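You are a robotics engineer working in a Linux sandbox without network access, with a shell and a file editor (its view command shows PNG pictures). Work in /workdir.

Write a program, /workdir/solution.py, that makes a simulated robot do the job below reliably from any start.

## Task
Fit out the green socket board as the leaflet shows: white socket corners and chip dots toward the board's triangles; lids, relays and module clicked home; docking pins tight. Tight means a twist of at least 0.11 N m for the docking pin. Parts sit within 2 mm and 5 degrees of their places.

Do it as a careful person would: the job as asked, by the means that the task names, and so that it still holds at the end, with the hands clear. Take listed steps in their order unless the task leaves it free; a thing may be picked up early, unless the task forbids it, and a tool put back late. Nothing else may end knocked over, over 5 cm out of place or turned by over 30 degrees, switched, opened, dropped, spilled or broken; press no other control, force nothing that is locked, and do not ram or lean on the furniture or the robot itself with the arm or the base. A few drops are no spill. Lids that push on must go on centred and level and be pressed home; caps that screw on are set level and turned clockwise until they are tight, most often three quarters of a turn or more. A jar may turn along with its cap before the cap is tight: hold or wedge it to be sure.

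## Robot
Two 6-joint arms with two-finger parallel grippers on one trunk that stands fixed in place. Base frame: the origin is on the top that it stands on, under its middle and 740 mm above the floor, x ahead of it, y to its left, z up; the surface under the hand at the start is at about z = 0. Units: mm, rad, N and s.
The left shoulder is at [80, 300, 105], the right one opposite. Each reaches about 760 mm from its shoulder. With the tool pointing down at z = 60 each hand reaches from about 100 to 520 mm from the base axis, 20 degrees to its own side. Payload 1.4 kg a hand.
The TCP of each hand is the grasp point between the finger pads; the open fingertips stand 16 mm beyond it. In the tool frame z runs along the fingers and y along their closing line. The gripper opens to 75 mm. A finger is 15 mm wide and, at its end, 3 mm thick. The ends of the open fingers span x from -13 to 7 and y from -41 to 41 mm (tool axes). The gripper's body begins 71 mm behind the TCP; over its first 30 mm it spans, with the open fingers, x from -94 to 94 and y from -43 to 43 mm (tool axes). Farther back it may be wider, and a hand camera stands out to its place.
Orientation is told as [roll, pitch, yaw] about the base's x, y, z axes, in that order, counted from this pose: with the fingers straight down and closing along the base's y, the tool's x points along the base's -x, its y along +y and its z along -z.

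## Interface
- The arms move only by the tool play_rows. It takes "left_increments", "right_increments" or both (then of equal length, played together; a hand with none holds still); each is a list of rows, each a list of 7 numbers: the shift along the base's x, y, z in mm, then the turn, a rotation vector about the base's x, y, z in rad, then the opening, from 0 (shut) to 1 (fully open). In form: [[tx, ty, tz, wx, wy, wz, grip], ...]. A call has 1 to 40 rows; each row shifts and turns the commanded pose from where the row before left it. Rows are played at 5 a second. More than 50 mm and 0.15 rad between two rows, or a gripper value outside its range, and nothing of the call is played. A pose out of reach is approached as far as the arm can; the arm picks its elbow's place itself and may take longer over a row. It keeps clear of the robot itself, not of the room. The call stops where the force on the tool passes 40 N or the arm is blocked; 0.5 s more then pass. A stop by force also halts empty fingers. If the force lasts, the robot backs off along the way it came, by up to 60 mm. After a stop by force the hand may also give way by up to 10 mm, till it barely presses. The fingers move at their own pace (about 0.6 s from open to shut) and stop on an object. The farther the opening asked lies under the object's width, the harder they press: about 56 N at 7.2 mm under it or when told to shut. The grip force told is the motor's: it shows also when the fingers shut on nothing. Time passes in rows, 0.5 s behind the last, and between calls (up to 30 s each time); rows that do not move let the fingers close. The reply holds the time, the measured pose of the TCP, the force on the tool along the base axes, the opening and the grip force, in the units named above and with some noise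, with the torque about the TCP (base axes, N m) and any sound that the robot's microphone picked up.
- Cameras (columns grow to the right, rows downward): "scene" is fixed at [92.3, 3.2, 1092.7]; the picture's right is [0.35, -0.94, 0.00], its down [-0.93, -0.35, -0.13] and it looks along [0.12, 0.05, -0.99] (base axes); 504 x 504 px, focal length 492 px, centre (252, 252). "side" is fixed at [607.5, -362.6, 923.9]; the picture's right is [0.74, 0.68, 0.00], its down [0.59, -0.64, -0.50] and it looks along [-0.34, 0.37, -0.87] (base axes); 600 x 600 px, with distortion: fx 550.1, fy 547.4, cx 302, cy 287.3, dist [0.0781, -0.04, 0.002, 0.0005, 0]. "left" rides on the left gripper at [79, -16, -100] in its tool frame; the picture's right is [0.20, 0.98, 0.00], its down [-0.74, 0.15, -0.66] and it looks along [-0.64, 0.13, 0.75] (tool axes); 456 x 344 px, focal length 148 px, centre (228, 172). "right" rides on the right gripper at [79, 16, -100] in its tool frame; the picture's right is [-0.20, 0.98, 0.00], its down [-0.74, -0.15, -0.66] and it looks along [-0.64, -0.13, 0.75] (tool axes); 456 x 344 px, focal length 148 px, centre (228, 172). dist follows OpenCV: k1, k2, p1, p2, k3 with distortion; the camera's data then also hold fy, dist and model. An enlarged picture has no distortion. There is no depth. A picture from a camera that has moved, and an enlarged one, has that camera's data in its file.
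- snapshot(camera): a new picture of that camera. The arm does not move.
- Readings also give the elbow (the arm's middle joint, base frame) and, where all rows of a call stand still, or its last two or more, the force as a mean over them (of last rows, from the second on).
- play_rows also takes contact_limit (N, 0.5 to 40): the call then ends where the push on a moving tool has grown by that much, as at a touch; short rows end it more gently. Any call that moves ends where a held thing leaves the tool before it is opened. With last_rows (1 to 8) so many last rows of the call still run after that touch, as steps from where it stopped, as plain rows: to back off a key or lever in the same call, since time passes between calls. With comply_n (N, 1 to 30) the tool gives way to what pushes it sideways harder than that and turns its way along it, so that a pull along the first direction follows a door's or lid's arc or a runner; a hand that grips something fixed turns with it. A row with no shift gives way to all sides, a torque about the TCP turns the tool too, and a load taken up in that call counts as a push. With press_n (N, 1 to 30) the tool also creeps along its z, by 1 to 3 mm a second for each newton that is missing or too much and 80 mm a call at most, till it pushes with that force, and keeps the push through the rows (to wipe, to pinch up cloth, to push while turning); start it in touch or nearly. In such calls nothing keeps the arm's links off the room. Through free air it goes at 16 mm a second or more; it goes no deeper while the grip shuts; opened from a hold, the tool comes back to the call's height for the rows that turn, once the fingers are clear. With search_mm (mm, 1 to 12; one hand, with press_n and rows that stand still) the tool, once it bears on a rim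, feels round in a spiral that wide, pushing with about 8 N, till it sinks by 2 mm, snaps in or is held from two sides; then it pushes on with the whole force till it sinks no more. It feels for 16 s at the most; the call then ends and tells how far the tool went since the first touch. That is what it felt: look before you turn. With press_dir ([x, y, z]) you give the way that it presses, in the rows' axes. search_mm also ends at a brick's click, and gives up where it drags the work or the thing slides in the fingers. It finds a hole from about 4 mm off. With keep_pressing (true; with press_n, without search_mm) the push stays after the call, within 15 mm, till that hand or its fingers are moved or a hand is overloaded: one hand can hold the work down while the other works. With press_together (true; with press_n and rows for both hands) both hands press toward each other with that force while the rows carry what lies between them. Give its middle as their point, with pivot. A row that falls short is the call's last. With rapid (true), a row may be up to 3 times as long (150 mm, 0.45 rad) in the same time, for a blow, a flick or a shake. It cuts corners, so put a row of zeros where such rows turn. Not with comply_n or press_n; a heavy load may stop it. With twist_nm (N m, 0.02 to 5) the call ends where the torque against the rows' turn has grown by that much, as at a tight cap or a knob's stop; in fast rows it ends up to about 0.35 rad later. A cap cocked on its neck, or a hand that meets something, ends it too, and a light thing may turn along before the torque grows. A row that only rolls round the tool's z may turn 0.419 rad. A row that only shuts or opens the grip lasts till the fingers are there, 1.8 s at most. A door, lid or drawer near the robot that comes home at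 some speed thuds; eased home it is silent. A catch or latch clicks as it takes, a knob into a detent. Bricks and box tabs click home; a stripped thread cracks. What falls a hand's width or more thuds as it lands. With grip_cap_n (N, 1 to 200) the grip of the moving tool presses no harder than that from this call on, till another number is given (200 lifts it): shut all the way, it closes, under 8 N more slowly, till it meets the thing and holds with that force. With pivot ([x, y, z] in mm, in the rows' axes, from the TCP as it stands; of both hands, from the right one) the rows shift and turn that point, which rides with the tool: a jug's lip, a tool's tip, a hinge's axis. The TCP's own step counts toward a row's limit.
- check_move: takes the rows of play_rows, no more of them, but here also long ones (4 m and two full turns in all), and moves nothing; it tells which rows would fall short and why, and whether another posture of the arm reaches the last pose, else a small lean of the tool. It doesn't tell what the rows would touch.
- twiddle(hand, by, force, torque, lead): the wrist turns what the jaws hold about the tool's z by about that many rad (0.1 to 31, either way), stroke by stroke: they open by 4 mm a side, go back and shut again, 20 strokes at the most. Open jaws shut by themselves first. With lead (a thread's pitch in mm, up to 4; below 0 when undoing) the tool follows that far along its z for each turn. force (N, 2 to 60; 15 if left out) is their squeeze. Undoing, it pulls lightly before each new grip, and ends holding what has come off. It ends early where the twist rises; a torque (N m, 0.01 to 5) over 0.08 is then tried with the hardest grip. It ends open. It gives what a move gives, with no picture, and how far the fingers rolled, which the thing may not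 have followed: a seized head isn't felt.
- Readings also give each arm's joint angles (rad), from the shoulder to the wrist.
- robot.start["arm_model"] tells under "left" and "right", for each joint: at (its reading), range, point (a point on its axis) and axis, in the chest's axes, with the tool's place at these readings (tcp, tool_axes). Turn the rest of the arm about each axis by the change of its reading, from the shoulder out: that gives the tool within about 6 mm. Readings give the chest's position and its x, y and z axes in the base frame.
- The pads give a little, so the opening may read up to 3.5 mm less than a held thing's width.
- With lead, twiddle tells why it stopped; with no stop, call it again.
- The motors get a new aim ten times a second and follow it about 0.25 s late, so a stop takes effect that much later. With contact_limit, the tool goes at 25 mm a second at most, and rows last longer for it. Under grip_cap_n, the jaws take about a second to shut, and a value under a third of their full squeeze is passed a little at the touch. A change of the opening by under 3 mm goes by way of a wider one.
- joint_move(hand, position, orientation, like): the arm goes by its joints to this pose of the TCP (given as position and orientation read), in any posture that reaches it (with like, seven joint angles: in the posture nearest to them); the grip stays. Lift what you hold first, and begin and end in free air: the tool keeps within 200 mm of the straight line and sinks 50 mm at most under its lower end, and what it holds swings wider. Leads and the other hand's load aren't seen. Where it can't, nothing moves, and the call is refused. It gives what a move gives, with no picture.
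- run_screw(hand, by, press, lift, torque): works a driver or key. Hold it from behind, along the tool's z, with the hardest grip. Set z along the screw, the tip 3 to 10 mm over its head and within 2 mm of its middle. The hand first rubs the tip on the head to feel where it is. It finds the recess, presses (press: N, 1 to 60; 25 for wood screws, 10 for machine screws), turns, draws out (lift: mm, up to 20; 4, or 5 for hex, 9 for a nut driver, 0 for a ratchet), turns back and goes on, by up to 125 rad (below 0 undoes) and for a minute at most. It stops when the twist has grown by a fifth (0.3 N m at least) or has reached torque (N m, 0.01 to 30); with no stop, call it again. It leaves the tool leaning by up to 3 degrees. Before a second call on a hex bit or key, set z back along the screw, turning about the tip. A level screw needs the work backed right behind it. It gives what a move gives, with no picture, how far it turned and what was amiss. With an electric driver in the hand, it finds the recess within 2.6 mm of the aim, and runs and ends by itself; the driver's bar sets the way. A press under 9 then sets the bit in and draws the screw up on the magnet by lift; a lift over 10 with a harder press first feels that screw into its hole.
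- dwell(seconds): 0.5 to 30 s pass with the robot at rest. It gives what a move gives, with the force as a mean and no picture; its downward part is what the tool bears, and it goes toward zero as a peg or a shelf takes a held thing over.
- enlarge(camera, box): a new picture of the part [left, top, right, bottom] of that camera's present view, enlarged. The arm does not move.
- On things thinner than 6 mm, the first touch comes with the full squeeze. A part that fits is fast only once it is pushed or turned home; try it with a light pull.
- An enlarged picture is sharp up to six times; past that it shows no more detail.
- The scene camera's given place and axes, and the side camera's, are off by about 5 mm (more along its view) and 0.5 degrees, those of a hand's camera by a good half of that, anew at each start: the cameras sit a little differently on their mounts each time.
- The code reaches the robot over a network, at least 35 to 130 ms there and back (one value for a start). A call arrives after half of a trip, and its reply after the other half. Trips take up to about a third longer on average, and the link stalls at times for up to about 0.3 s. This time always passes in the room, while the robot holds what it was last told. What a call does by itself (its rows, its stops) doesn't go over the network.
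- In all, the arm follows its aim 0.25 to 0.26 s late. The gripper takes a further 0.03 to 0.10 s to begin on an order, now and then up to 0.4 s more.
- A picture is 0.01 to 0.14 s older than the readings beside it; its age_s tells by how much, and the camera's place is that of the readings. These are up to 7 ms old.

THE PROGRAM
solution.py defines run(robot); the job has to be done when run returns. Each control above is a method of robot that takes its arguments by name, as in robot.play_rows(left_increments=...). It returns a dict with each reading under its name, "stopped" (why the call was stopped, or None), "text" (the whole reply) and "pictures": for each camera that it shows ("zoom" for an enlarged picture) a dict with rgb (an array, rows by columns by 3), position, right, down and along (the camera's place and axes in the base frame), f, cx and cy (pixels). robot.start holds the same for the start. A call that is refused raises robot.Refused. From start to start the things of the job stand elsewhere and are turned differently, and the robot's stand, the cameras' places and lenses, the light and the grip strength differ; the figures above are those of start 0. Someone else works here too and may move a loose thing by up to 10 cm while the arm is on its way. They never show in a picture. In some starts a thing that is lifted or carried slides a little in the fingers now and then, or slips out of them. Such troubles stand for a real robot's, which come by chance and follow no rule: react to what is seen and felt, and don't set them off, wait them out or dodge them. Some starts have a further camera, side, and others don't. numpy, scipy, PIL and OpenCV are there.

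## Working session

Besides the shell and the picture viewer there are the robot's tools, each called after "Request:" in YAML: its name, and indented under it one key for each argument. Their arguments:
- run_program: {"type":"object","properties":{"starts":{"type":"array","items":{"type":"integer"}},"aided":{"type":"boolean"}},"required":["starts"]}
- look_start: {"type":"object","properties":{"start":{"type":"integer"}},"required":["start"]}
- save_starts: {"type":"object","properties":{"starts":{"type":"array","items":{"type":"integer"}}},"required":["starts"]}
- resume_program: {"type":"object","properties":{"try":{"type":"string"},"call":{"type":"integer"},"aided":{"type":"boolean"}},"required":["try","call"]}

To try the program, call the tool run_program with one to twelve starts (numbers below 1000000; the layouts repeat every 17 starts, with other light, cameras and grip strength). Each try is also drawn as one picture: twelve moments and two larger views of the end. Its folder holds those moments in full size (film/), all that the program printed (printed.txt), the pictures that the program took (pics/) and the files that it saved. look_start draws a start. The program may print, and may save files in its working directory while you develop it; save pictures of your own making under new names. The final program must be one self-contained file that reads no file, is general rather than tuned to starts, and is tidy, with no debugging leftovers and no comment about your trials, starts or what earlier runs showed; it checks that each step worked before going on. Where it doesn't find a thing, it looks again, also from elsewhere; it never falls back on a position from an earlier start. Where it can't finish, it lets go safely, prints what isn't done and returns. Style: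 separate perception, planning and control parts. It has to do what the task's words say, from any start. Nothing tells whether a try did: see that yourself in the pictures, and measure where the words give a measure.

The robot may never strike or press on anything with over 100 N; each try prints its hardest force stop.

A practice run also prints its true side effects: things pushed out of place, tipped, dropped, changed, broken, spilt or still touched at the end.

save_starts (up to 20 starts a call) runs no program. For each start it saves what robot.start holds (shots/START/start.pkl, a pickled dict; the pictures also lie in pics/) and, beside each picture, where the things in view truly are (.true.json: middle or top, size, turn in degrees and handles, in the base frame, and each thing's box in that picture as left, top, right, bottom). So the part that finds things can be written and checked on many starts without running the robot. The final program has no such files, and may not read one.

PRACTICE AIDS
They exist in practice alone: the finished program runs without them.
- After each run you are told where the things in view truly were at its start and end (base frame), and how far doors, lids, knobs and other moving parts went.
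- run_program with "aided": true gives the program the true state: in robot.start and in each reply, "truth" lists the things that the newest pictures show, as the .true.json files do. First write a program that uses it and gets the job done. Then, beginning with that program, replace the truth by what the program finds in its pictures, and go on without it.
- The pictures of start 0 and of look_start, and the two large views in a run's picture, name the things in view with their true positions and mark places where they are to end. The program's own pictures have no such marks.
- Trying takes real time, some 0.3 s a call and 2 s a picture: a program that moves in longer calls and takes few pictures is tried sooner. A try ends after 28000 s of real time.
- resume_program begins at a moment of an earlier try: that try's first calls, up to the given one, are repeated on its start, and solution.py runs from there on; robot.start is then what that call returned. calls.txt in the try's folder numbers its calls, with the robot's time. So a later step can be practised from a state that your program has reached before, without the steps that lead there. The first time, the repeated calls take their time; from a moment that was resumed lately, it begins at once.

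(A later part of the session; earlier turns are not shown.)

Request:
run_program:
  starts: [68,93,80,64,65,66,67,69,70,79]

```text
start 68: the program ran to its end; ended at 1251 s after 1095 calls; force stops 0; side effects: none; picture: runs/041_start68/film.png
truly, at the start (base frame, mm): test socket middle [490.0, 48.0, 8.0], turned 68.0 degrees; set-up chip middle [305.0, -132.0, 23.0], turned -180.0 degrees; heat sink middle [498.0, 192.0, 14.0], turned -33.0 degrees; test socket middle [321.0, 342.0, 8.0], turned -106.0 degrees; set-up chip middle [305.0, -204.0, 23.0], turned -90.0 degrees; heat sink middle [534.0, 399.0, 14.0], turned -66.0 degrees; socket lid middle [200.0, 9.0, 9.0], turned 153.0 degrees; docking pin middle [141.0, 128.0, 26.0], turned -175.0 degrees; socket lid middle [457.0, 368.0, 9.0], turned -122.0 degrees; docking pin middle [177.0, -191.0, 26.0], turned 22.0 degrees; plug-in relay middle [483.0, -130.0, 16.0], turned 135.0 degrees; plug-in relay middle [562.0, -244.0, 16.0], turned 65.0 degrees; plug-in relay middle [500.0, -44.0, 16.0], turned -81.0 degrees; plug-in relay middle [277.0, -61.0, 11.0], turned 100.0 degrees; memory module middle [498.0, -205.0, 6.0], turned 94.0 degrees; relay and chip board middle [365.0, -168.0, 11.0], turned -90.0 degrees
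truly, at the end (base frame, mm): test socket middle [342.0, 28.0, 26.0], turned -90.0 degrees; set-up chip middle [343.0, 112.0, 31.0], turned -91.0 degrees; heat sink middle [343.0, 28.0, 47.0], turned 90.0 degrees; test socket middle [343.0, 112.0, 26.0], turned -90.0 degrees; set-up chip middle [342.0, 27.0, 31.0], turned -90.0 degrees; heat sink middle [343.0, 112.0, 47.0], turned 90.0 degrees; socket lid middle [342.0, 28.0, 33.0], turned -180.0 degrees; docking pin middle [343.0, 173.0, 42.0], turned 146.0 degrees; socket lid middle [343.0, 112.0, 33.0], turned 180.0 degrees; docking pin middle [343.0, -33.0, 42.0], turned 117.0 degrees; plug-in relay middle [413.0, 35.0, 35.0], turned -90.0 degrees; plug-in relay middle [413.0, 2.0, 35.0], turned 90.0 degrees; plug-in relay middle [413.0, 138.0, 35.0], turned -90.0 degrees; plug-in relay middle [413.0, 105.0, 35.0], turned 90.0 degrees; memory module middle [413.0, 70.0, 34.0], turned 90.0 degrees; suction cup middle [329.0, 495.0, 21.0], turned -90.0 degrees
1095 The board is fitted out.
calls 1095 t 1250.2 real 1812 cpu 94

start 93: the program ran to its end; ended at 1543 s after 1352 calls; force stops 0; side effects: none; picture: runs/041_start93/film.png
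truly, at the start (base frame, mm): test socket middle [218.0, -96.0, 8.0], turned -9.0 degrees; set-up chip middle [196.0, -294.0, 23.0], turned -178.0 degrees; heat sink middle [494.0, -215.0, 14.0], turned 156.0 degrees; test socket middle [478.0, 234.0, 8.0], turned 172.0 degrees; set-up chip middle [198.0, -366.0, 23.0], turned -88.0 degrees; heat sink middle [66.0, 76.0, 14.0], turned -22.0 degrees; socket lid middle [418.0, 89.0, 9.0], turned 18.0 degrees; docking pin middle [161.0, -127.0, 26.0], turned -175.0 degrees; socket lid middle [351.0, 203.0, 9.0], turned -93.0 degrees; docking pin middle [475.0, -298.0, 26.0], turned 179.0 degrees; plug-in relay middle [255.0, -200.0, 16.0], turned -12.0 degrees; plug-in relay middle [217.0, -188.0, 16.0], turned -88.0 degrees; plug-in relay middle [491.0, -367.0, 16.0], turned 44.0 degrees; plug-in relay middle [124.0, -335.0, 8.0], turned 93.0 degrees; memory module middle [248.0, -419.0, 6.0], turned -90.0 degrees; thumb nut middle [381.0, 345.0, 17.0], turned -90.0 degrees
truly, at the end (base frame, mm): test socket middle [343.0, -122.0, 26.0], turned -90.0 degrees; set-up chip middle [343.0, -122.0, 31.0], turned -89.0 degrees; heat sink middle [343.0, -38.0, 47.0], turned -90.0 degrees; test socket middle [343.0, -38.0, 26.0], turned -90.0 degrees; set-up chip middle [343.0, -38.0, 31.0], turned -90.0 degrees; heat sink middle [343.0, -122.0, 47.0], turned 90.0 degrees; socket lid middle [343.0, -38.0, 33.0], turned 0.0 degrees; docking pin middle [343.0, 23.0, 42.0], turned 53.0 degrees; socket lid middle [343.0, -122.0, 33.0], turned -180.0 degrees; docking pin middle [343.0, -183.0, 42.0], turned 33.0 degrees; plug-in relay middle [413.0, -12.0, 35.0], turned 90.0 degrees; plug-in relay middle [413.0, -148.0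, 35.0], turned -90.0 degrees; plug-in relay middle [413.0, -115.0, 35.0], turned 90.0 degrees; plug-in relay middle [413.0, -45.0, 35.0], turned 90.0 degrees; memory module middle [413.0, -80.0, 34.0], turned -90.0 degrees; suction cup middle [329.0, 387.0, 21.0], turned -90.0 degrees
916 Setback: the black relay is not where it was.
1116 Setback: the black relay cannot get to its seat as it is held.
1165 Setback: the black relay cannot get to its seat as it is held.
1352 The board is fitted out.
calls 1352 t 1542.0 real 2274 cpu 219

start 80: the program ran to its end; ended at 1341 s after 1783 calls; force stops 0; side effects: none; picture: runs/041_start80/film.png
truly, at the start (base frame, mm): test socket middle [398.0, 138.0, 8.0], turned 65.0 degrees; set-up chip middle [209.0, -298.0, 23.0], turned 175.0 degrees; heat sink middle [204.0, 309.0, 14.0], turned -38.0 degrees; test socket middle [174.0, 115.0, 8.0], turned 83.0 degrees; set-up chip middle [202.0, -370.0, 23.0], turned -95.0 degrees; heat sink middle [260.0, 89.0, 14.0], turned 173.0 degrees; socket lid middle [178.0, -27.0, 9.0], turned 71.0 degrees; docking pin middle [430.0, -57.0, 26.0], turned 92.0 degrees; socket lid middle [482.0, 191.0, 9.0], turned 79.0 degrees; docking pin middle [291.0, -227.0, 26.0], turned 175.0 degrees; plug-in relay middle [49.0, -181.0, 16.0], turned 121.0 degrees; plug-in relay middle [427.0, -134.0, 16.0], turned -136.0 degrees; plug-in relay middle [160.0, -88.0, 16.0], turned -94.0 degrees; plug-in relay middle [426.0, -360.0, 16.0], turned 46.0 degrees; memory module middle [446.0, -276.0, 6.0], turned -168.0 degrees; thumb nut middle [331.0, 345.0, 17.0], turned -90.0 degrees
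truly, at the end (base frame, mm): test socket middle [293.0, -38.0, 26.0], turned -90.0 degrees; set-up chip middle [292.0, -122.0, 31.0], turned -90.0 degrees; heat sink middle [292.0, -37.0, 47.0], turned -90.0 degrees; test socket middle [293.0, -122.0, 26.0], turned -90.0 degrees; set-up chip middle [292.0, -37.0, 31.0], turned -90.0 degrees; heat sink middle [293.0, -122.0, 47.0], turned -90.0 degrees; socket lid middle [293.0, -122.0, 33.0], turned 1.0 degrees; docking pin middle [293.0, 23.0, 42.0], turned -80.0 degrees; socket lid middle [293.0, -38.0, 33.0], turned 0.0 degrees; docking pin middle [293.0, -183.0, 42.0], turned 14.0 degrees; plug-in relay middle [363.0, -115.0, 35.0], turned -90.0 degrees; plug-in relay middle [363.0, -148.0, 35.0], turned -90.0 degrees; plug-in relay middle [363.0, -11.0, 35.0], turned -90.0 degrees; plug-in relay middle [363.0, -45.0, 35.0], turned 90.0 degrees; memory module middle [363.0, -80.0, 34.0], turned -89.0 degrees; suction cup middle [279.0, 387.0, 21.0], turned -90.0 degrees
1783 The board is fitted out.
calls 1783 t 1340.3 real 2061 cpu 118

start 64: the program ran to its end; ended at 1552 s after 1361 calls; force stops 0; side effects: none; picture: runs/041_start64/film.png
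truly, at the start (base frame, mm): test socket middle [228.0, 229.0, 8.0], turned 106.0 degrees; set-up chip middle [291.0, -115.0, 23.0], turned 175.0 degrees; heat sink middle [326.0, 245.0, 14.0], turned -88.0 degrees; test socket middle [201.0, 52.0, 8.0], turned -154.0 degrees; set-up chip middle [285.0, -187.0, 23.0], turned -95.0 degrees; heat sink middle [391.0, 229.0, 14.0], turned 24.0 degrees; socket lid middle [250.0, 337.0, 9.0], turned 68.0 degrees; docking pin middle [267.0, -45.0, 10.0], turned 170.0 degrees; socket lid middle [442.0, 335.0, 9.0], turned 76.0 degrees; docking pin middle [468.0, -243.0, 26.0], turned -43.0 degrees; plug-in relay middle [486.0, 147.0, 16.0], turned -25.0 degrees; plug-in relay middle [246.0, -40.0, 16.0], turned 97.0 degrees; plug-in relay middle [499.0, -122.0, 16.0], turned 97.0 degrees; plug-in relay middle [203.0, -214.0, 16.0], turned 171.0 degrees; memory module middle [612.0, -199.0, 6.0], turned -135.0 degrees; relay and chip board middle [348.0, -156.0, 11.0], turned -95.0 degrees
truly, at the end (base frame, mm): test socket middle [344.0, 113.0, 26.0], turned -90.0 degrees; set-up chip middle [343.0, 113.0, 31.0], turned -91.0 degrees; heat sink middle [343.0, 112.0, 47.0], turned 180.0 degrees; test socket middle [343.0, 28.0, 26.0], turned -90.0 degrees; set-up chip middle [343.0, 29.0, 31.0], turned -90.0 degrees; heat sink middle [343.0, 29.0, 47.0], turned 90.0 degrees; socket lid middle [344.0, 113.0, 33.0], turned 90.0 degrees; docking pin middle [343.0, 173.0, 42.0], turned -57.0 degrees; socket lid middle [343.0, 28.0, 33.0], turned 90.0 degrees; docking pin middle [343.0, -33.0, 42.0], turned 66.0 degrees; plug-in relay middle [413.0, 138.0, 35.0], turned 90.0 degrees; plug-in relay middle [413.0,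 105.0, 35.0], turned 90.0 degrees; plug-in relay middle [413.0, 35.0, 35.0], turned 90.0 degrees; plug-in relay middle [413.0, 2.0, 35.0], turned -90.0 degrees; memory module middle [413.0, 70.0, 34.0], turned 90.0 degrees; suction cup middle [329.0, 495.0, 21.0], turned -90.0 degrees
277 Setback: the docking pin slipped out of the right hand.
504 Setback: the socket slipped out of the left hand.
645 Setback: the chip cannot get to its seat as it is held.
1247 Setback: the module cannot get to its seat as it is held.
1361 The board is fitted out.
calls 1361 t 1551.0 real 2494 cpu 289

start 65: the program ran to its end; ended at 1201 s after 991 calls; force stops 0; side effects: none; picture: runs/041_start65/film.png
truly, at the start (base frame, mm): test socket middle [481.0, 275.0, 8.0], turned 140.0 degrees; set-up chip middle [255.0, -282.0, 23.0], turned 180.0 degrees; heat sink middle [401.0, 273.0, 14.0], turned -112.0 degrees; test socket middle [314.0, 170.0, 8.0], turned 168.0 degrees; set-up chip middle [255.0, -354.0, 23.0], turned -90.0 degrees; heat sink middle [302.0, 276.0, 14.0], turned 1.0 degrees; socket lid middle [169.0, 36.0, 9.0], turned -159.0 degrees; docking pin middle [193.0, -47.0, 26.0], turned 122.0 degrees; socket lid middle [399.0, 163.0, 9.0], turned 136.0 degrees; docking pin middle [445.0, -238.0, 26.0], turned -34.0 degrees; plug-in relay middle [178.0, -367.0, 16.0], turned -109.0 degrees; plug-in relay middle [453.0, 53.0, 16.0], turned 6.0 degrees; plug-in relay middle [433.0, -194.0, 16.0], turned 74.0 degrees; plug-in relay middle [245.0, -429.0, 16.0], turned -96.0 degrees; memory module middle [355.0, -219.0, 6.0], turned 28.0 degrees; thumb nut middle [331.0, 345.0, 17.0], turned -90.0 degrees
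truly, at the end (base frame, mm): test socket middle [293.0, -123.0, 26.0], turned -90.0 degrees; set-up chip middle [293.0, -39.0, 31.0], turned -90.0 degrees; heat sink middle [293.0, -122.0, 47.0], turned 180.0 degrees; test socket middle [293.0, -38.0, 26.0], turned -90.0 degrees; set-up chip middle [293.0, -123.0, 31.0], turned -89.0 degrees; heat sink middle [293.0, -38.0, 47.0], turned 90.0 degrees; socket lid middle [293.0, -123.0, 33.0], turned 90.0 degrees; docking pin middle [293.0, -183.0, 42.0], turned -98.0 degrees; socket lid middle [293.0, -38.0, 33.0], turned 90.0 degrees; docking pin middle [293.0, 23.0, 42.0], turned -149.0 degrees; plug-in relay middle [363.0, -13.0, 35.0], turned 90.0 degrees; plug-in relay middle [363.0, -46.0, 35.0], turned 90.0 degrees; plug-in relay middle [363.0, -116.0, 35.0], turned 90.0 degrees; plug-in relay middle [363.0, -149.0, 35.0], turned 90.0 degrees; memory module middle [363.0, -81.0, 34.0], turned -90.0 degrees; suction cup middle [279.0, 387.0, 21.0], turned -90.0 degrees
849 Setback: the black relay is not where it was.
991 The board is fitted out.
calls 991 t 1199.6 real 1697 cpu 87

start 66: the program ran to its end; ended at 1156 s after 1051 calls; force stops 0; side effects: none; picture: runs/041_start66/film.png
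truly, at the start (base frame, mm): test socket middle [147.0, 235.0, 8.0], turned -134.0 degrees; set-up chip middle [276.0, -140.0, 23.0], turned -177.0 degrees; heat sink middle [232.0, 79.0, 14.0], turned -157.0 degrees; test socket middle [489.0, 157.0, 8.0], turned 161.0 degrees; set-up chip middle [280.0, -212.0, 23.0], turned -87.0 degrees; heat sink middle [211.0, 349.0, 14.0], turned -79.0 degrees; socket lid middle [490.0, 22.0, 9.0], turned 85.0 degrees; docking pin middle [247.0, 191.0, 26.0], turned 172.0 degrees; socket lid middle [438.0, 309.0, 9.0], turned -113.0 degrees; docking pin middle [376.0, -331.0, 26.0], turned 49.0 degrees; plug-in relay middle [308.0, -304.0, 16.0], turned -7.0 degrees; plug-in relay middle [157.0, 52.0, 16.0], turned -65.0 degrees; plug-in relay middle [407.0, -80.0, 16.0], turned 103.0 degrees; plug-in relay middle [479.0, -91.0, 16.0], turned 143.0 degrees; memory module middle [495.0, -157.0, 6.0], turned 111.0 degrees; relay and chip board middle [338.0, -173.0, 11.0], turned -87.0 degrees
truly, at the end (base frame, mm): test socket middle [343.0, 112.0, 26.0], turned -90.0 degrees; set-up chip middle [343.0, 112.0, 31.0], turned -90.0 degrees; heat sink middle [343.0, 29.0, 47.0], turned -180.0 degrees; test socket middle [343.0, 28.0, 26.0], turned -90.0 degrees; set-up chip middle [343.0, 29.0, 31.0], turned -90.0 degrees; heat sink middle [343.0, 112.0, 47.0], turned 90.0 degrees; socket lid middle [343.0, 28.0, 33.0], turned 90.0 degrees; docking pin middle [343.0, 173.0, 42.0], turned 36.0 degrees; socket lid middle [343.0, 112.0, 33.0], turned -90.0 degrees; docking pin middle [343.0, -33.0, 42.0], turned -82.0 degrees; plug-in relay middle [413.0, 35.0, 35.0], turned 90.0 degrees; plug-in relay middle [413.0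, 105.0, 35.0], turned -90.0 degrees; plug-in relay middle [413.0, 138.0, 35.0], turned 90.0 degrees; plug-in relay middle [413.0, 2.0, 35.0], turned -90.0 degrees; memory module middle [413.0, 70.0, 34.0], turned 91.0 degrees; suction cup middle [329.0, 495.0, 21.0], turned -90.0 degrees
367 Setback: the socket slipped out of the left hand.
440 Setback: the socket is not where it was.
1051 The board is fitted out.
calls 1051 t 1155.0 real 1708 cpu 79

start 67: the program ran to its end; ended at 1274 s after 1020 calls; force stops 0; side effects: none; picture: runs/041_start67/film.png
truly, at the start (base frame, mm): test socket middle [234.0, 24.0, 8.0], turned 68.0 degrees; set-up chip middle [305.0, -132.0, 23.0], turned -180.0 degrees; heat sink middle [284.0, 330.0, 14.0], turned -63.0 degrees; test socket middle [264.0, 252.0, 8.0], turned 104.0 degrees; set-up chip middle [305.0, -204.0, 23.0], turned -90.0 degrees; heat sink middle [427.0, 232.0, 14.0], turned 50.0 degrees; socket lid middle [152.0, 81.0, 9.0], turned -82.0 degrees; docking pin middle [482.0, -57.0, 26.0], turned -79.0 degrees; socket lid middle [244.0, 469.0, 9.0], turned 97.0 degrees; docking pin middle [172.0, -139.0, 26.0], turned 16.0 degrees; plug-in relay middle [114.0, -19.0, 16.0], turned 149.0 degrees; plug-in relay middle [213.0, -61.0, 16.0], turned 149.0 degrees; plug-in relay middle [558.0, -219.0, 16.0], turned 25.0 degrees; plug-in relay middle [227.0, -254.0, 16.0], turned 58.0 degrees; memory module middle [492.0, -99.0, 6.0], turned -67.0 degrees; relay and chip board middle [365.0, -168.0, 11.0], turned -90.0 degrees
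truly, at the end (base frame, mm): test socket middle [342.0, 28.0, 26.0], turned -90.0 degrees; set-up chip middle [343.0, 113.0, 31.0], turned -90.0 degrees; heat sink middle [343.0, 112.0, 47.0], turned 180.0 degrees; test socket middle [343.0, 112.0, 26.0], turned -90.0 degrees; set-up chip middle [342.0, 28.0, 31.0], turned -90.0 degrees; heat sink middle [343.0, 28.0, 47.0], turned 0.0 degrees; socket lid middle [342.0, 28.0, 33.0], turned -90.0 degrees; docking pin middle [343.0, -33.0, 42.0], turned 147.0 degrees; socket lid middle [343.0, 112.0, 33.0], turned 90.0 degrees; docking pin middle [343.0, 173.0, 42.0], turned -101.0 degrees; plug-in relay middle [413.0, 138.0, 35.0], turned 90.0 degrees; plug-in relay middle [413.0, 106.0, 35.0], turned 90.0 degrees; plug-in relay middle [413.0, 35.0, 35.0], turned 90.0 degrees; plug-in relay middle [413.0, 2.0, 35.0], turned 90.0 degrees; memory module middle [413.0, 71.0, 34.0], turned -90.0 degrees; suction cup middle [329.0, 495.0, 21.0], turned -90.0 degrees
801 Setback: the orange relay is not where it was.
1020 The board is fitted out.
calls 1020 t 1272.4 real 1768 cpu 92

start 69: the program ran to its end; ended at 1101 s after 977 calls; force stops 0; side effects: none; picture: runs/041_start69/film.png
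truly, at the start (base frame, mm): test socket middle [229.0, 20.0, 8.0], turned -87.0 degrees; set-up chip middle [319.0, -120.0, 23.0], turned 175.0 degrees; heat sink middle [240.0, 158.0, 14.0], turned -96.0 degrees; test socket middle [278.0, 325.0, 8.0], turned 168.0 degrees; set-up chip middle [312.0, -192.0, 23.0], turned -95.0 degrees; heat sink middle [545.0, 339.0, 14.0], turned -75.0 degrees; socket lid middle [378.0, 320.0, 9.0], turned -92.0 degrees; docking pin middle [326.0, -334.0, 26.0], turned -111.0 degrees; socket lid middle [429.0, 239.0, 9.0], turned 15.0 degrees; docking pin middle [235.0, -45.0, 26.0], turned 110.0 degrees; plug-in relay middle [185.0, -121.0, 16.0], turned -103.0 degrees; plug-in relay middle [367.0, -276.0, 16.0], turned 89.0 degrees; plug-in relay middle [240.0, -135.0, 16.0], turned 57.0 degrees; plug-in relay middle [507.0, -99.0, 16.0], turned -42.0 degrees; memory module middle [512.0, -42.0, 6.0], turned -130.0 degrees; relay and chip board middle [375.0, -162.0, 11.0], turned -95.0 degrees
truly, at the end (base frame, mm): test socket middle [343.0, 28.0, 26.0], turned -90.0 degrees; set-up chip middle [343.0, 112.0, 31.0], turned -90.0 degrees; heat sink middle [343.0, 28.0, 47.0], turned -90.0 degrees; test socket middle [343.0, 112.0, 26.0], turned -90.0 degrees; set-up chip middle [343.0, 28.0, 31.0], turned -90.0 degrees; heat sink middle [343.0, 112.0, 47.0], turned 90.0 degrees; socket lid middle [343.0, 112.0, 33.0], turned -90.0 degrees; docking pin middle [343.0, -33.0, 42.0], turned -51.0 degrees; socket lid middle [343.0, 28.0, 33.0], turned 0.0 degrees; docking pin middle [343.0, 173.0, 42.0], turned -21.0 degrees; plug-in relay middle [413.0, 138.0, 35.0], turned -90.0 degrees; plug-in relay middle [413.0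, 2.0, 35.0], turned 90.0 degrees; plug-in relay middle [413.0, 35.0, 35.0], turned 90.0 degrees; plug-in relay middle [413.0, 105.0, 35.0], turned -90.0 degrees; memory module middle [413.0, 70.0, 34.0], turned -90.0 degrees; suction cup middle [329.0, 495.0, 21.0], turned -90.0 degrees
977 The board is fitted out.
calls 977 t 1099.9 real 1617 cpu 77

start 70: the program ran to its end; ended at 1101 s after 1008 calls; force stops 0; side effects: none; picture: runs/041_start70/film.png
truly, at the start (base frame, mm): test socket middle [174.0, 380.0, 8.0], turned -153.0 degrees; set-up chip middle [255.0, -182.0, 23.0], turned 180.0 degrees; heat sink middle [187.0, 119.0, 14.0], turned 151.0 degrees; test socket middle [159.0, 21.0, 8.0], turned -45.0 degrees; set-up chip middle [255.0, -254.0, 23.0], turned -90.0 degrees; heat sink middle [416.0, 201.0, 14.0], turned 33.0 degrees; socket lid middle [141.0, 199.0, 9.0], turned 66.0 degrees; docking pin middle [379.0, -375.0, 26.0], turned -169.0 degrees; socket lid middle [287.0, 203.0, 9.0], turned -94.0 degrees; docking pin middle [155.0, -45.0, 26.0], turned -167.0 degrees; plug-in relay middle [174.0, -108.0, 16.0], turned 65.0 degrees; plug-in relay middle [133.0, -129.0, 16.0], turned 95.0 degrees; plug-in relay middle [470.0, -70.0, 16.0], turned -138.0 degrees; plug-in relay middle [456.0, 26.0, 16.0], turned 177.0 degrees; memory module middle [463.0, -149.0, 6.0], turned -163.0 degrees; relay and chip board middle [315.0, -218.0, 11.0], turned -90.0 degrees
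truly, at the end (base frame, mm): test socket middle [292.0, 62.0, 26.0], turned -90.0 degrees; set-up chip middle [292.0, -22.0, 31.0], turned -90.0 degrees; heat sink middle [292.0, -22.0, 47.0], turned -1.0 degrees; test socket middle [292.0, -22.0, 26.0], turned -90.0 degrees; set-up chip middle [291.0, 62.0, 31.0], turned -90.0 degrees; heat sink middle [292.0, 62.0, 47.0], turned -90.0 degrees; socket lid middle [292.0, 62.0, 33.0], turned 0.0 degrees; docking pin middle [293.0, -83.0, 42.0], turned 75.0 degrees; socket lid middle [292.0, -22.0, 33.0], turned 180.0 degrees; docking pin middle [292.0, 123.0, 42.0], turned -120.0 degrees; plug-in relay middle [362.0, 88.0, 35.0], turned 90.0 degrees; plug-in relay middle [362.0, -48.0, 35.0], turned 90.0 degrees; plug-in relay middle [362.0, -15.0, 35.0], turned 90.0 degrees; plug-in relay middle [362.0, 55.0, 35.0], turned 90.0 degrees; memory module middle [362.0, 20.0, 34.0], turned -89.0 degrees; suction cup middle [279.0, 445.0, 21.0], turned -90.0 degrees
1008 The board is fitted out.
calls 1008 t 1100.5 real 1621 cpu 72

start 79: the program ran to its end; ended at 1721 s after 1481 calls; force stops 0; side effects: none; picture: runs/041_start79/film.png
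truly, at the start (base frame, mm): test socket middle [236.0, 339.0, 8.0], turned -16.0 degrees; set-up chip middle [217.0, -228.0, 23.0], turned 178.0 degrees; heat sink middle [396.0, 159.0, 14.0], turned 128.0 degrees; test socket middle [326.0, 259.0, 8.0], turned 177.0 degrees; set-up chip middle [214.0, -300.0, 23.0], turned -92.0 degrees; heat sink middle [301.0, 168.0, 14.0], turned -18.0 degrees; socket lid middle [459.0, 248.0, 9.0], turned 135.0 degrees; docking pin middle [186.0, -141.0, 26.0], turned 67.0 degrees; socket lid middle [199.0, 112.0, 9.0], turned 5.0 degrees; docking pin middle [246.0, -384.0, 10.0], turned -5.0 degrees; plug-in relay middle [477.0, -175.0, 16.0], turned -25.0 degrees; plug-in relay middle [487.0, -101.0, 16.0], turned -141.0 degrees; plug-in relay middle [350.0, -406.0, 16.0], turned -65.0 degrees; plug-in relay middle [447.0, -365.0, 16.0], turned -50.0 degrees; memory module middle [474.0, -227.0, 6.0], turned 49.0 degrees; thumb nut middle [381.0, 395.0, 17.0], turned -90.0 degrees
truly, at the end (base frame, mm): test socket middle [343.0, -71.0, 26.0], turned -90.0 degrees; set-up chip middle [343.0, -71.0, 31.0], turned -90.0 degrees; heat sink middle [342.0, 13.0, 47.0], turned 90.0 degrees; test socket middle [343.0, 12.0, 26.0], turned -90.0 degrees; set-up chip middle [342.0, 12.0, 31.0], turned -90.0 degrees; heat sink middle [343.0, -72.0, 47.0], turned 0.0 degrees; socket lid middle [343.0, 12.0, 33.0], turned 180.0 degrees; docking pin middle [343.0, 73.0, 42.0], turned 118.0 degrees; socket lid middle [343.0, -71.0, 33.0], turned -90.0 degrees; docking pin middle [343.0, -133.0, 42.0], turned 106.0 degrees; plug-in relay middle [413.0, -65.0, 35.0], turned 90.0 degrees; plug-in relay middle [413.0, 5.0, 35.0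], turned -90.0 degrees; plug-in relay middle [413.0, 39.0, 35.0], turned 90.0 degrees; plug-in relay middle [413.0, -97.0, 35.0], turned 90.0 degrees; memory module middle [413.0, -30.0, 34.0], turned -91.0 degrees; suction cup middle [329.0, 395.0, 21.0], turned -90.0 degrees
642 Setback: the lid is not where it was.
982 Setback: the black relay is not where it was.
1109 Setback: the black relay is not where it was.
1237 Setback: the black relay is not where it was.
1481 The board is fitted out.
calls 1481 t 1719.7 real 2319 cpu 124
```

```bash
cd /workdir && ls runs | tail -12 && ls runs/041_start93 | grep -v "^o0\|^o1\|^m0\|^m1\|^state" && python3 exp/undefined.py | grep -v "unused local"; awk 'length>140 {print FILENAME": "FNR": "length}' src/*.py
```

```text
040_start63
040_start76
041_start64
041_start65
041_start66
041_start67
041_start68
041_start69
041_start70
041_start79
041_start80
041_start93
calls.txt
film
film.png
first.pkl
pics
printed.txt
solution.py
trace.txt
unused globals ['run']
unused member View rays
unused member Shape share
unused member Shape owner
src/38_bench.py: 77: 141
src/66_planner.py: 189: 141
src/66_planner.py: 251: 146
src/78_screwing.py: 38: 141
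```

View /workdir/runs/041_start93/film.png

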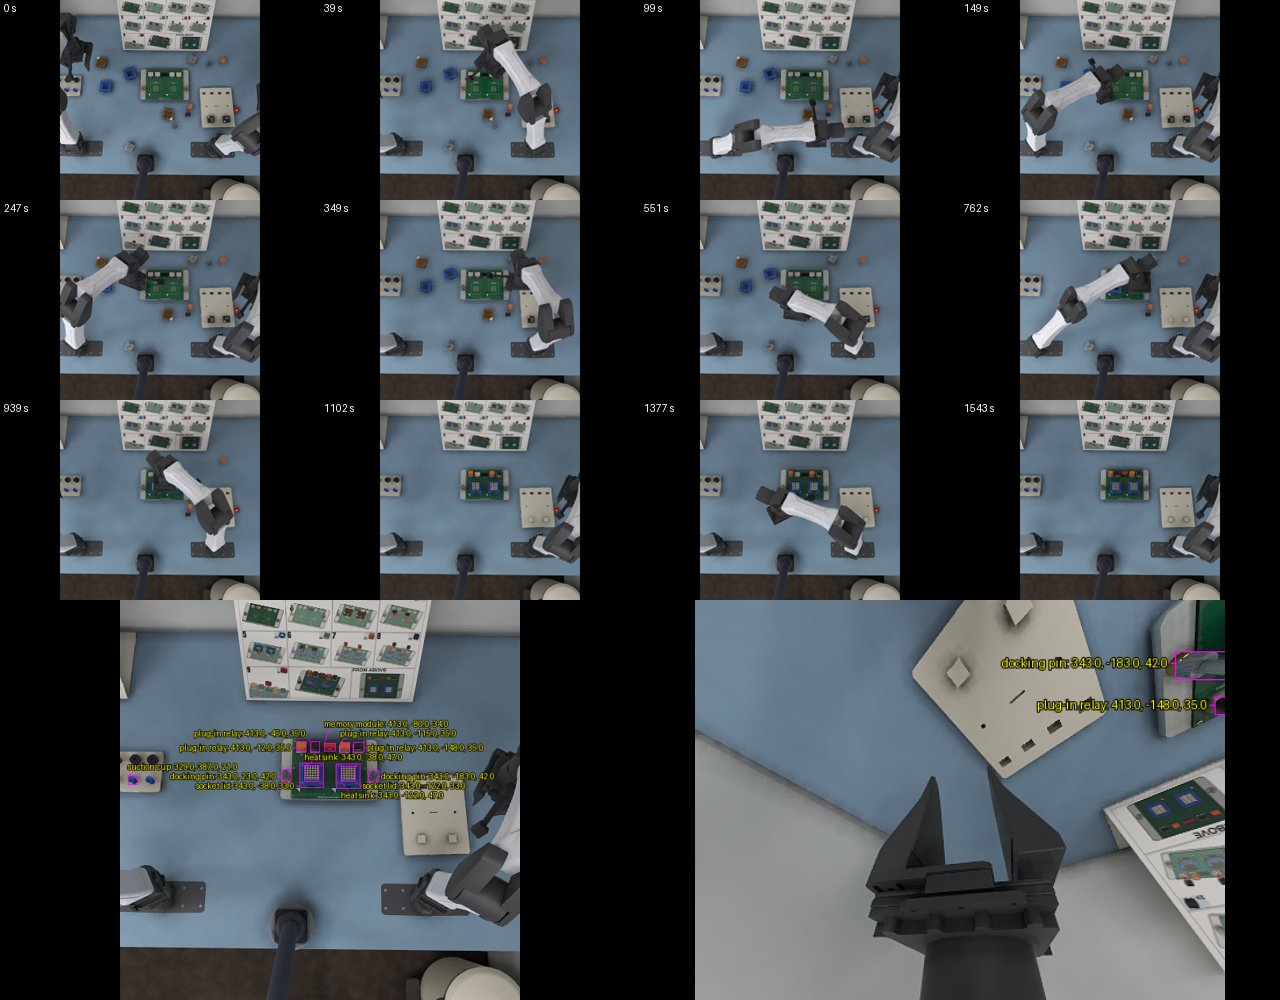

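```bash
cd /workdir && grep -v "_measure\|search_shape\|fit_board\|track_held\|refused\|allowed\|_sight\|stroke" runs/041_start79/trace.txt | awk '$1>=940 && $1<=1400' | cut -c1-170 | head -150
```

```text
 943    = press None F[-6 -2 5] w14.8 
 944    = _click_home False re 4.2 F[-6 -2 5] w14.8 
 948    = _comes_free True re 4.2 F[-3 -2 -1] w14.8 
 961      !! stopped in row 8 (right hand): it sank and bears again, or is held from two sides; the commanded pose is now the measured one {'the right tool went since the
 961    = press None F[-2 -3 2] w14.8 
 961    = _click_home True re 4.2 F[-2 -3 2] w14.8 
 961   RELEASE F[-2 -3 2] w14.8
 964 attempt black relay tries 13 failed 0
 966  STATE 966 t 1150.7 real 1635 cpu 76
 977  choose black relay tries 12 failed 0
 977  = choose (black relay[477 -105 16], black relay in K2, Acc(right w16 gap6 lean16 at[477 -105 0] c0.9))  
 977  pick black relay[477 -105 16] Acc(right w16 gap6 lean16 at[477 -105 0] c0.9)
 982     fit_resting 0.41 len 636 [0.7 0.4 0.0][-0.4 0.2 -0.9]
 982     recognise 0.41 len 636 (0, 0, 1)
 982   SETBACK the black relay is not where it was
 982  SETBACK the black relay is not where it was
 982 PRINT Setback: the black relay is not where it was.
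 982 attempt black relay tries 12 failed 1
 985  STATE 985 t 1166.8 real 1656 cpu 78
 996  missing ['black relay']
1007  missing ['black relay']
1007  _look_at [160.0 -420.0 12.0]
1011  missing ['black relay']
1011  _look_at [160.0 420.0 12.0]
1017  missing ['black relay']
1017  _look_at [100.0 440.0 12.0]
1021  missing ['black relay']
1021  _look_at [120.0 340.0 12.0]
1025  missing ['black relay']
1025  _look_at [560.0 460.0 12.0]
1031  missing ['black relay']
1031  _look_at [100.0 -280.0 12.0]
1037  missing ['black relay']
1037  _look_at [60.0 0.0 12.0]
1043  missing ['black relay']
1043  _look_at [100.0 180.0 12.0]
1047  missing ['black relay']
1047  _look_at [80.0 -180.0 12.0]
1053  missing ['black relay']
1053  _look_at [280.0 -400.0 12.0]
1057  missing ['black relay']
1057  _look_at [60.0 180.0 12.0]
1063  missing ['black relay']
1063  _look_at [120.0 280.0 12.0]
1067  missing ['black relay']
1067  _look_at [260.0 380.0 12.0]
1071  missing ['black relay']
1071  _look_at [120.0 380.0 12.0]
1075  missing ['black relay']
1075  _look_at [40.0 -420.0 12.0]
1081  missing ['black relay']
1081  _look_at [200.0 -480.0 12.0]
1085  missing ['black relay']
1085  _look_at [40.0 -60.0 12.0]
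1089  missing ['black relay']
1089  _look_at [40.0 -180.0 12.0]
1093  missing ['black relay']
1104  found black relay[477 -105 16] | missing [] spare 0
1104  choose black relay tries 11 failed 1
1104  = choose (black relay[477 -105 16], black relay in K2, Acc(right w16 gap6 lean16 at[477 -105 0] c1.1))  
1104  pick black relay[477 -105 16] Acc(right w16 gap6 lean16 at[477 -105 0] c1.1)
1109     fit_resting 0.41 len 636 [0.7 0.3 0.0][-0.1 0.4 -1.1]
1109     recognise 0.43 len 636 (0, 0, 1)
1109   SETBACK the black relay is not where it was
1109  SETBACK the black relay is not where it was
1109 PRINT Setback: the black relay is not where it was.
1109 attempt black relay tries 11 failed 2
1112  STATE 1112 t 1311.2 real 1809 cpu 90
1123  missing ['black relay']
1134  missing ['black relay']
1134  _look_at [160.0 -420.0 12.0]
1138  missing ['black relay']
1138  _look_at [160.0 420.0 12.0]
1144  missing ['black relay']
1144  _look_at [100.0 440.0 12.0]
1148  missing ['black relay']
1148  _look_at [120.0 340.0 12.0]
1153  missing ['black relay']
1153  _look_at [560.0 460.0 12.0]
1159  missing ['black relay']
1159  _look_at [100.0 -280.0 12.0]
1165  missing ['black relay']
1165  _look_at [60.0 0.0 12.0]
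1171  missing ['black relay']
1171  _look_at [100.0 180.0 12.0]
1175  missing ['black relay']
1175  _look_at [80.0 -180.0 12.0]
1181  missing ['black relay']
1181  _look_at [280.0 -400.0 12.0]
1185  missing ['black relay']
1185  _look_at [60.0 180.0 12.0]
1191  missing ['black relay']
1191  _look_at [120.0 280.0 12.0]
1195  missing ['black relay']
1195  _look_at [260.0 380.0 12.0]
1199  missing ['black relay']
1199  _look_at [120.0 380.0 12.0]
1203  missing ['black relay']
1203  _look_at [40.0 -420.0 12.0]
1209  missing ['black relay']
1209  _look_at [200.0 -480.0 12.0]
1213  missing ['black relay']
1213  _look_at [40.0 -60.0 12.0]
1217  missing ['black relay']
1217  _look_at [40.0 -180.0 12.0]
1221  missing ['black relay']
1232  found black relay[477 -105 16] | missing [] spare 0
1232  choose black relay tries 10 failed 2
1232  = choose (black relay[477 -105 16], black relay in K2, Acc(right w16 gap6 lean16 at[477 -105 0] c1.2))  
1232  pick black relay[477 -105 16] Acc(right w16 gap6 lean16 at[477 -105 0] c1.2)
1237     fit_resting 0.41 len 637 [0.6 0.3 0.0][-0.1 0.3 -1.5]
1237     recognise 0.42 len 637 (0, 0, 1)
1237   SETBACK the black relay is not where it was
1237  SETBACK the black relay is not where it was
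1237 PRINT Setback: the black relay is not where it was.
1237 attempt black relay tries 10 failed 3
1240  STATE 1240 t 1457.4 real 1957 cpu 103
1251  missing ['black relay']
1262  missing ['black relay']
1262  _look_at [160.0 -420.0 12.0]
1266  missing ['black relay']
1266  _look_at [160.0 420.0 12.0]
1273  missing ['black relay']
1273  _look_at [100.0 440.0 12.0]
1277  missing ['black relay']
1277  _look_at [120.0 340.0 12.0]
1282  missing ['black relay']
1282  _look_at [560.0 460.0 12.0]
1288  missing ['black relay']
1288  _look_at [100.0 -280.0 12.0]
1294  missing ['black relay']
1294  _look_at [60.0 0.0 12.0]
1300  missing ['black relay']
1300  _look_at [100.0 180.0 12.0]
1304  missing ['black relay']
1304  _look_at [80.0 -180.0 12.0]
1310  missing ['black relay']
1310  _look_at [280.0 -400.0 12.0]
1314  missing ['black relay']
1314  _look_at [60.0 180.0 12.0]
1320  missing ['black relay']
1320  _look_at [120.0 280.0 12.0]
1324  missing ['black relay']
1324  _look_at [120.0 380.0 12.0]
1328  missing ['black relay']
1328  _look_at [40.0 -420.0 12.0]
1334  missing ['black relay']
1334  _look_at [200.0 -480.0 12.0]
1338  missing ['black relay']
1338  _look_at [40.0 -60.0 12.0]
```

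```bash
cd /workdir && cat src/74_survey.py src/75_eyes.py
```

```text
# ======================================================================
# Control: looking over the bench
# ======================================================================

class Survey:
    """Keeps the record of the bench true to what the cameras show."""

    TILES = 3
    AT_REST, STRETCHED, INWARD = (), (12 * DEG, 320), (-38 * DEG, 205)  # stances of the arms, which hide different things

    def __init__(self, hands):
        self.hands, self.link, self.bench = hands, hands.link, hands.bench
        self.wide = View(self.link.robot.start["pictures"]["scene"])
        self.camera = self.wide.frame
        self.stance = self.AT_REST  # in which the arms leave the board in view
        self.first = None           # the map from before any part was moved
        self.hidden = []            # strangers that the parked arms hide
        self.blind_spots = None     # points of the table that the fixed camera does not see

    def _screens(self, looking=None):
        """The robot, as far as it can hide things; `looking` is the arm whose own camera is used."""
        bodies = list(self.bench.fixtures)
        for arm in self.hands.arms.values():
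            bodies += [(solid, frame, grow) for solid, frame, grow in arm_bodies(arm.model, arm.joints, arm.width)
                       if arm is not looking or solid.depth(transform(inverse(frame) @ arm.pose, arm.model.mount[:3, 3])) < -30]
        return bodies

    def _scene_map(self, stance):
        """A map from the fixed camera, for which the resting arms swing to a stance and back."""
        self.hands.swing(*stance)
        width, height = self.wide.width / self.TILES, self.wide.height / self.TILES
        view = stitched([[self.link.enlarge("scene", [column * width, row * height, (column + 1) * width, (row + 1) * height])
                          for column in range(self.TILES)] for row in range(self.TILES)])
        table = TableMap(view, self.camera, self._screens())
        self.hands.swing()
        return table

    def find_board(self):
        """Find the board, and level the fixed camera by it."""
        fits = {}
        for stance in (self.AT_REST, self.STRETCHED, self.INWARD):
            table = self._scene_map(stance)
            fit = table.find_board()
            if fit is not None:
                fits[stance] = fit
                if table.shows(transform(fit.pose, BOARD_SHAPE.points)).mean() > 0.7:
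                    break
        if not fits:
            raise Setback("the board is not to be seen")
        self.stance, fit = max(fits.items(), key=lambda item: item[1].evidence)
        self.bench.board = flat_pose(*fit.pose[:2, 3], 0, yaw_of(fit.pose))
        self.camera = self.bench.board @ inverse(fit.pose) @ self.camera

    def first_look(self):
        bench = self.bench
        bench.fixtures = robot_bodies(self.hands.models.values())
        tables = [self._scene_map(self.stance), self._scene_map(self.INWARD)]
        bench.fixtures += list(filter(None, [table.find_leaflet(bench) for table in tables]))[:1]
        self._set_tray([table.find_tray(bench) for table in tables])
        spare = discover([PartFinder(table, bench) for table in tables], bench)
        self.first = tables[0]
        self.hidden = [body for body in tables[1].find_strangers(bench) if not self.first.shows(body[0].corners.mean(0)[None])[0]]
        self.hidden += [(solid, part.pose, 1.0) for part in spare for solid in part.kind.hull]
        self._set_strangers(self.first)
        spots = self._spots()
        self.blind_spots = spots[~np.any([table.shows(spots, 14) for table in tables], 0)]
        self._search(self.blind_spots, KINDS)

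    def _set_tray(self, fits):
        best = max(filter(None, fits), key=lambda fit: fit.evidence, default=None)
        if best is not None:
            self.bench.tray = flat_pose(*best.pose[:2, 3], 0, yaw_of(best.pose))

    def _set_strangers(self, table=None):
        """Note what else stands on the table; what has turned out to be a part is no stranger."""
        def strange(body):
            middle = transform(body[1], body[0].corners.mean(0))
            return all(math.dist(middle[:2], part.middle[:2]) > part.kind.radius + 8 for part in self.bench.parts)

        self.hidden = list(filter(strange, self.hidden))
        self.bench.strangers = table.find_strangers(self.bench) + self.hidden if table else list(filter(strange, self.bench.strangers))

    def _follow_carriers(self, table):
        """Notice where the board or the tray has been shifted."""
        bench = self.bench
        fit = table.track(BOARD_SHAPE, bench.board, bench.screens())
        fit = fit if fit.support > 0.45 else table.find_board(bench.screens()) or fit
        if fit.support > 0.45 and (gap(fit.pose, bench.board) > np.array([1.5, 0.8 * DEG])).any():
            bench.move_board(flat_pose(*fit.pose[:2, 3], 0, yaw_of(fit.pose)))
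        if bench.tray is None or table.track(TRAY_SHAPE, bench.tray, bench.screens()).evidence < 0:
            self._set_tray([table.find_tray(bench)])

    def _review(self, table):
        """Forget the parts that have gone from their places, and find those that are missing."""
        finder = PartFinder(table, self.bench, self.first)
        for part in list(self.bench.parts):
            if not part.mounted and not part.left_on and not finder.still_there(part):
                self.bench.parts.remove(part)
        discover([finder], self.bench)

    def refresh(self):
        """Park the arms and bring the record up to date; returns the map."""
        for arm in self.hands.arms.values():
            self.hands.park(arm)
        table = self._scene_map(self.stance)
        self._follow_carriers(table)
        self._review(table)
        self._set_strangers(table)
        return table

    def inspect(self, seats):
        """Reopen those of these seats whose parts are seen to be gone."""
        finder = PartFinder(self.refresh(), self.bench, self.first)
        for seat in seats:
            if finder.has_left(seat.part):
                self.bench.parts.remove(seat.part)
                seat.reopen()

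    def find(self, kind):
        """Look for a part of this kind from more and more places, until one is found."""
        def again():
            self.bench.phantoms.clear()
            self.refresh()

        for look in (lambda: self._review(self._scene_map(self.INWARD)), lambda: self._search(self.blind_spots, [kind]), again,
                     lambda: self._search(self._spots(), [kind])):
            if not self.bench.loose(kind):
                look()
        self._set_strangers()

    def reconsider(self, kind):
        """Look at the loose parts of a kind from near by, where they may turn out to lie otherwise or to be none."""
        for part in self.bench.loose(kind):
            table = self._look_at(part.middle)
            if table is not None and table.shows(part.middle[None], 14)[0]:
                self.bench.parts.remove(part)
                discover([PartFinder(table, self.bench)], self.bench)
                if self.bench.has_room_for(part):
                    self.bench.phantoms.append(part)

    def _spots(self):
        """Points all over the table at which a part could lie."""
        spots = at_height(list(itertools.product(range(40, 630, 20), range(-480, 481, 20))), 12)
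        fixtures = Clutter(self.bench.fixtures)
        return np.array([spot for spot in spots if within_reach(*spot[:2]) and fixtures.room(spot[None], 8) > 0])

    def _search(self, spots, kinds):
        """Look at these points with the hands' cameras, for as long as parts of these kinds are missing."""
        while len(spots) and any(self.bench.missing(kind) > 0 for kind in kinds):
            near = np.linalg.norm(spots[:, None] - spots, axis=2) < 75
            densest = (near.sum(1) / (150 + np.linalg.norm(spots[:, :2] - [250, 0], axis=1))).argmax()
            table = self._look_at(spots[densest])
            done = near[densest] if table is None else table.shows(spots, 14) | (np.linalg.norm(spots - spots[densest], axis=1) < 25)
            spots = spots[~done]
            if table is not None:
                discover([PartFinder(table, self.bench)], self.bench)
                self._set_strangers()

    def _look_at(self, target):
        """A map from a hand's camera of the table round a point; None where no hand can see it."""
        for arm, tool in viewpoints(self.hands, target):
            try:
                self.hands.park(self.hands.other(arm))
                self.hands.travel(arm, tool)
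            except Setback:
                continue
            arm.stand()
            view, camera = arm.look(target, 95)
            return TableMap(view, camera, self._screens(arm))
        return None


def viewpoints(hands, target):
    """Arms and their poses, the best first, from which a hand's camera shows the table round a point."""
    options, probes = [], at_height(circle(50, *target[:2], 8), target[2])
    for arm, radius, heading, roll in itertools.product(hands.arms.values(), (210, 290, 370), range(-60, 31, 15), range(-100, 101, 50)):
        tool = rest_pose(arm.model, heading * DEG, radius, 150) @ turn(EZ, roll * DEG)
        camera, wide = tool @ arm.model.mount, arm.model.wide
        local = transform(inverse(camera), target)
        if local[2] > 0 and wide.contains(wide.project(local), 30) and np.linalg.norm(local) < 480:
            bodies = hands.bench.fixtures + [(solid, tool, 6.0) for solid in hand_at(arm.side, arm.width).solids[:-2]]
            hidden = np.any([solid.hides(*(transform(inverse(frame), points) for points in (camera[:3, 3], probes)), grow)
                             for solid, frame, grow in bodies], 0)
            options.append((np.linalg.norm(local) ** 2 / local[2] + 900 * hidden.mean(), arm, tool))
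    for cost, arm, tool in sorted(options, key=lambda option: option[0])[:12]:
        if cost < 1000 and hands.mover(arm).fits(tool, 15):
            yield arm, tool


class CloseUps:
    """What a hand's camera shows of the board, and of parts that no hand holds."""

    SEEN = 0.42     # the least support of a fit that is believed

    def __init__(self, bench):
        self.bench = bench

    def board(self, arm, view, camera, screens, reach, without=()):
        """What carries the board, as recorded, to where this hand's picture shows it."""
        for distance in (reach, 10):
            fit = fit_board(self.bench.board, view, camera, [arm.fingers(), *screens, *self.bench.screens(without)], distance)
            if fit.support > 0.4:
                return fit.pose @ inverse(self.bench.board)
        raise Setback("the board is not where it was")

    def board_screens(self, fix, without=()):
        bodies = [(BOARD_SHAPE, self.bench.board, 0.0), *self.bench.screens(without)]
        return [(shape, fix @ place, -0.5) for shape, place, _ in bodies]

    def seated(self, arm, part, view, camera):
        """The fit of a part that was left on a seat, and that seat's pose."""
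        place = nearest_alike(part.kind, self.bench.board @ part.left_on.place, part.pose)
        fix = self.board(arm, view, camera, [(part.kind.screen, shifted(place, EZ * 2), 2.5)], 4, [part])
        return fit_seated(part.kind, fix @ place, view, camera, [arm.fingers(), *self.board_screens(fix, [part])]), fix @ place

    def loose(self, arm, part, place):
        """The pose of a part that should rest at `place`; None if it is not there."""
        kind, bench = part.kind, self.bench
        view, camera = arm.look(part.middle, kind.radius + 22)
        if part.left_on:
            fit = self.seated(arm, part, view, camera)[0]
            if fit.support > self.SEEN and has_paint(kind, fit.pose, view, camera):
                return keyed(kind, fit.pose, view, camera)
        screens = [arm.fingers()] + [(solid, frame, -0.5) for solid, frame, _ in bench.fixtures + bench.carriers()]
        rest = replace(bench, parts=[other for other in bench.parts if other is not part], phantoms=[])
        fit = fit_resting(kind, place, view, camera, screens + rest.screens(), 10)
        if kind.sides or fit.support < 0.55:
            other = recognise(kind, part.middle, view, camera, screens, rest)
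            if other is not None and other.evidence > fit.evidence + 0.06 * fit.length:
                fit = other
        if fit.support < self.SEEN or not has_paint(kind, fit.pose, view, camera) or not rest.has_room_for(Part(kind, fit.pose)):
            return None
        return keyed(kind, fit.pose, view, camera)
```

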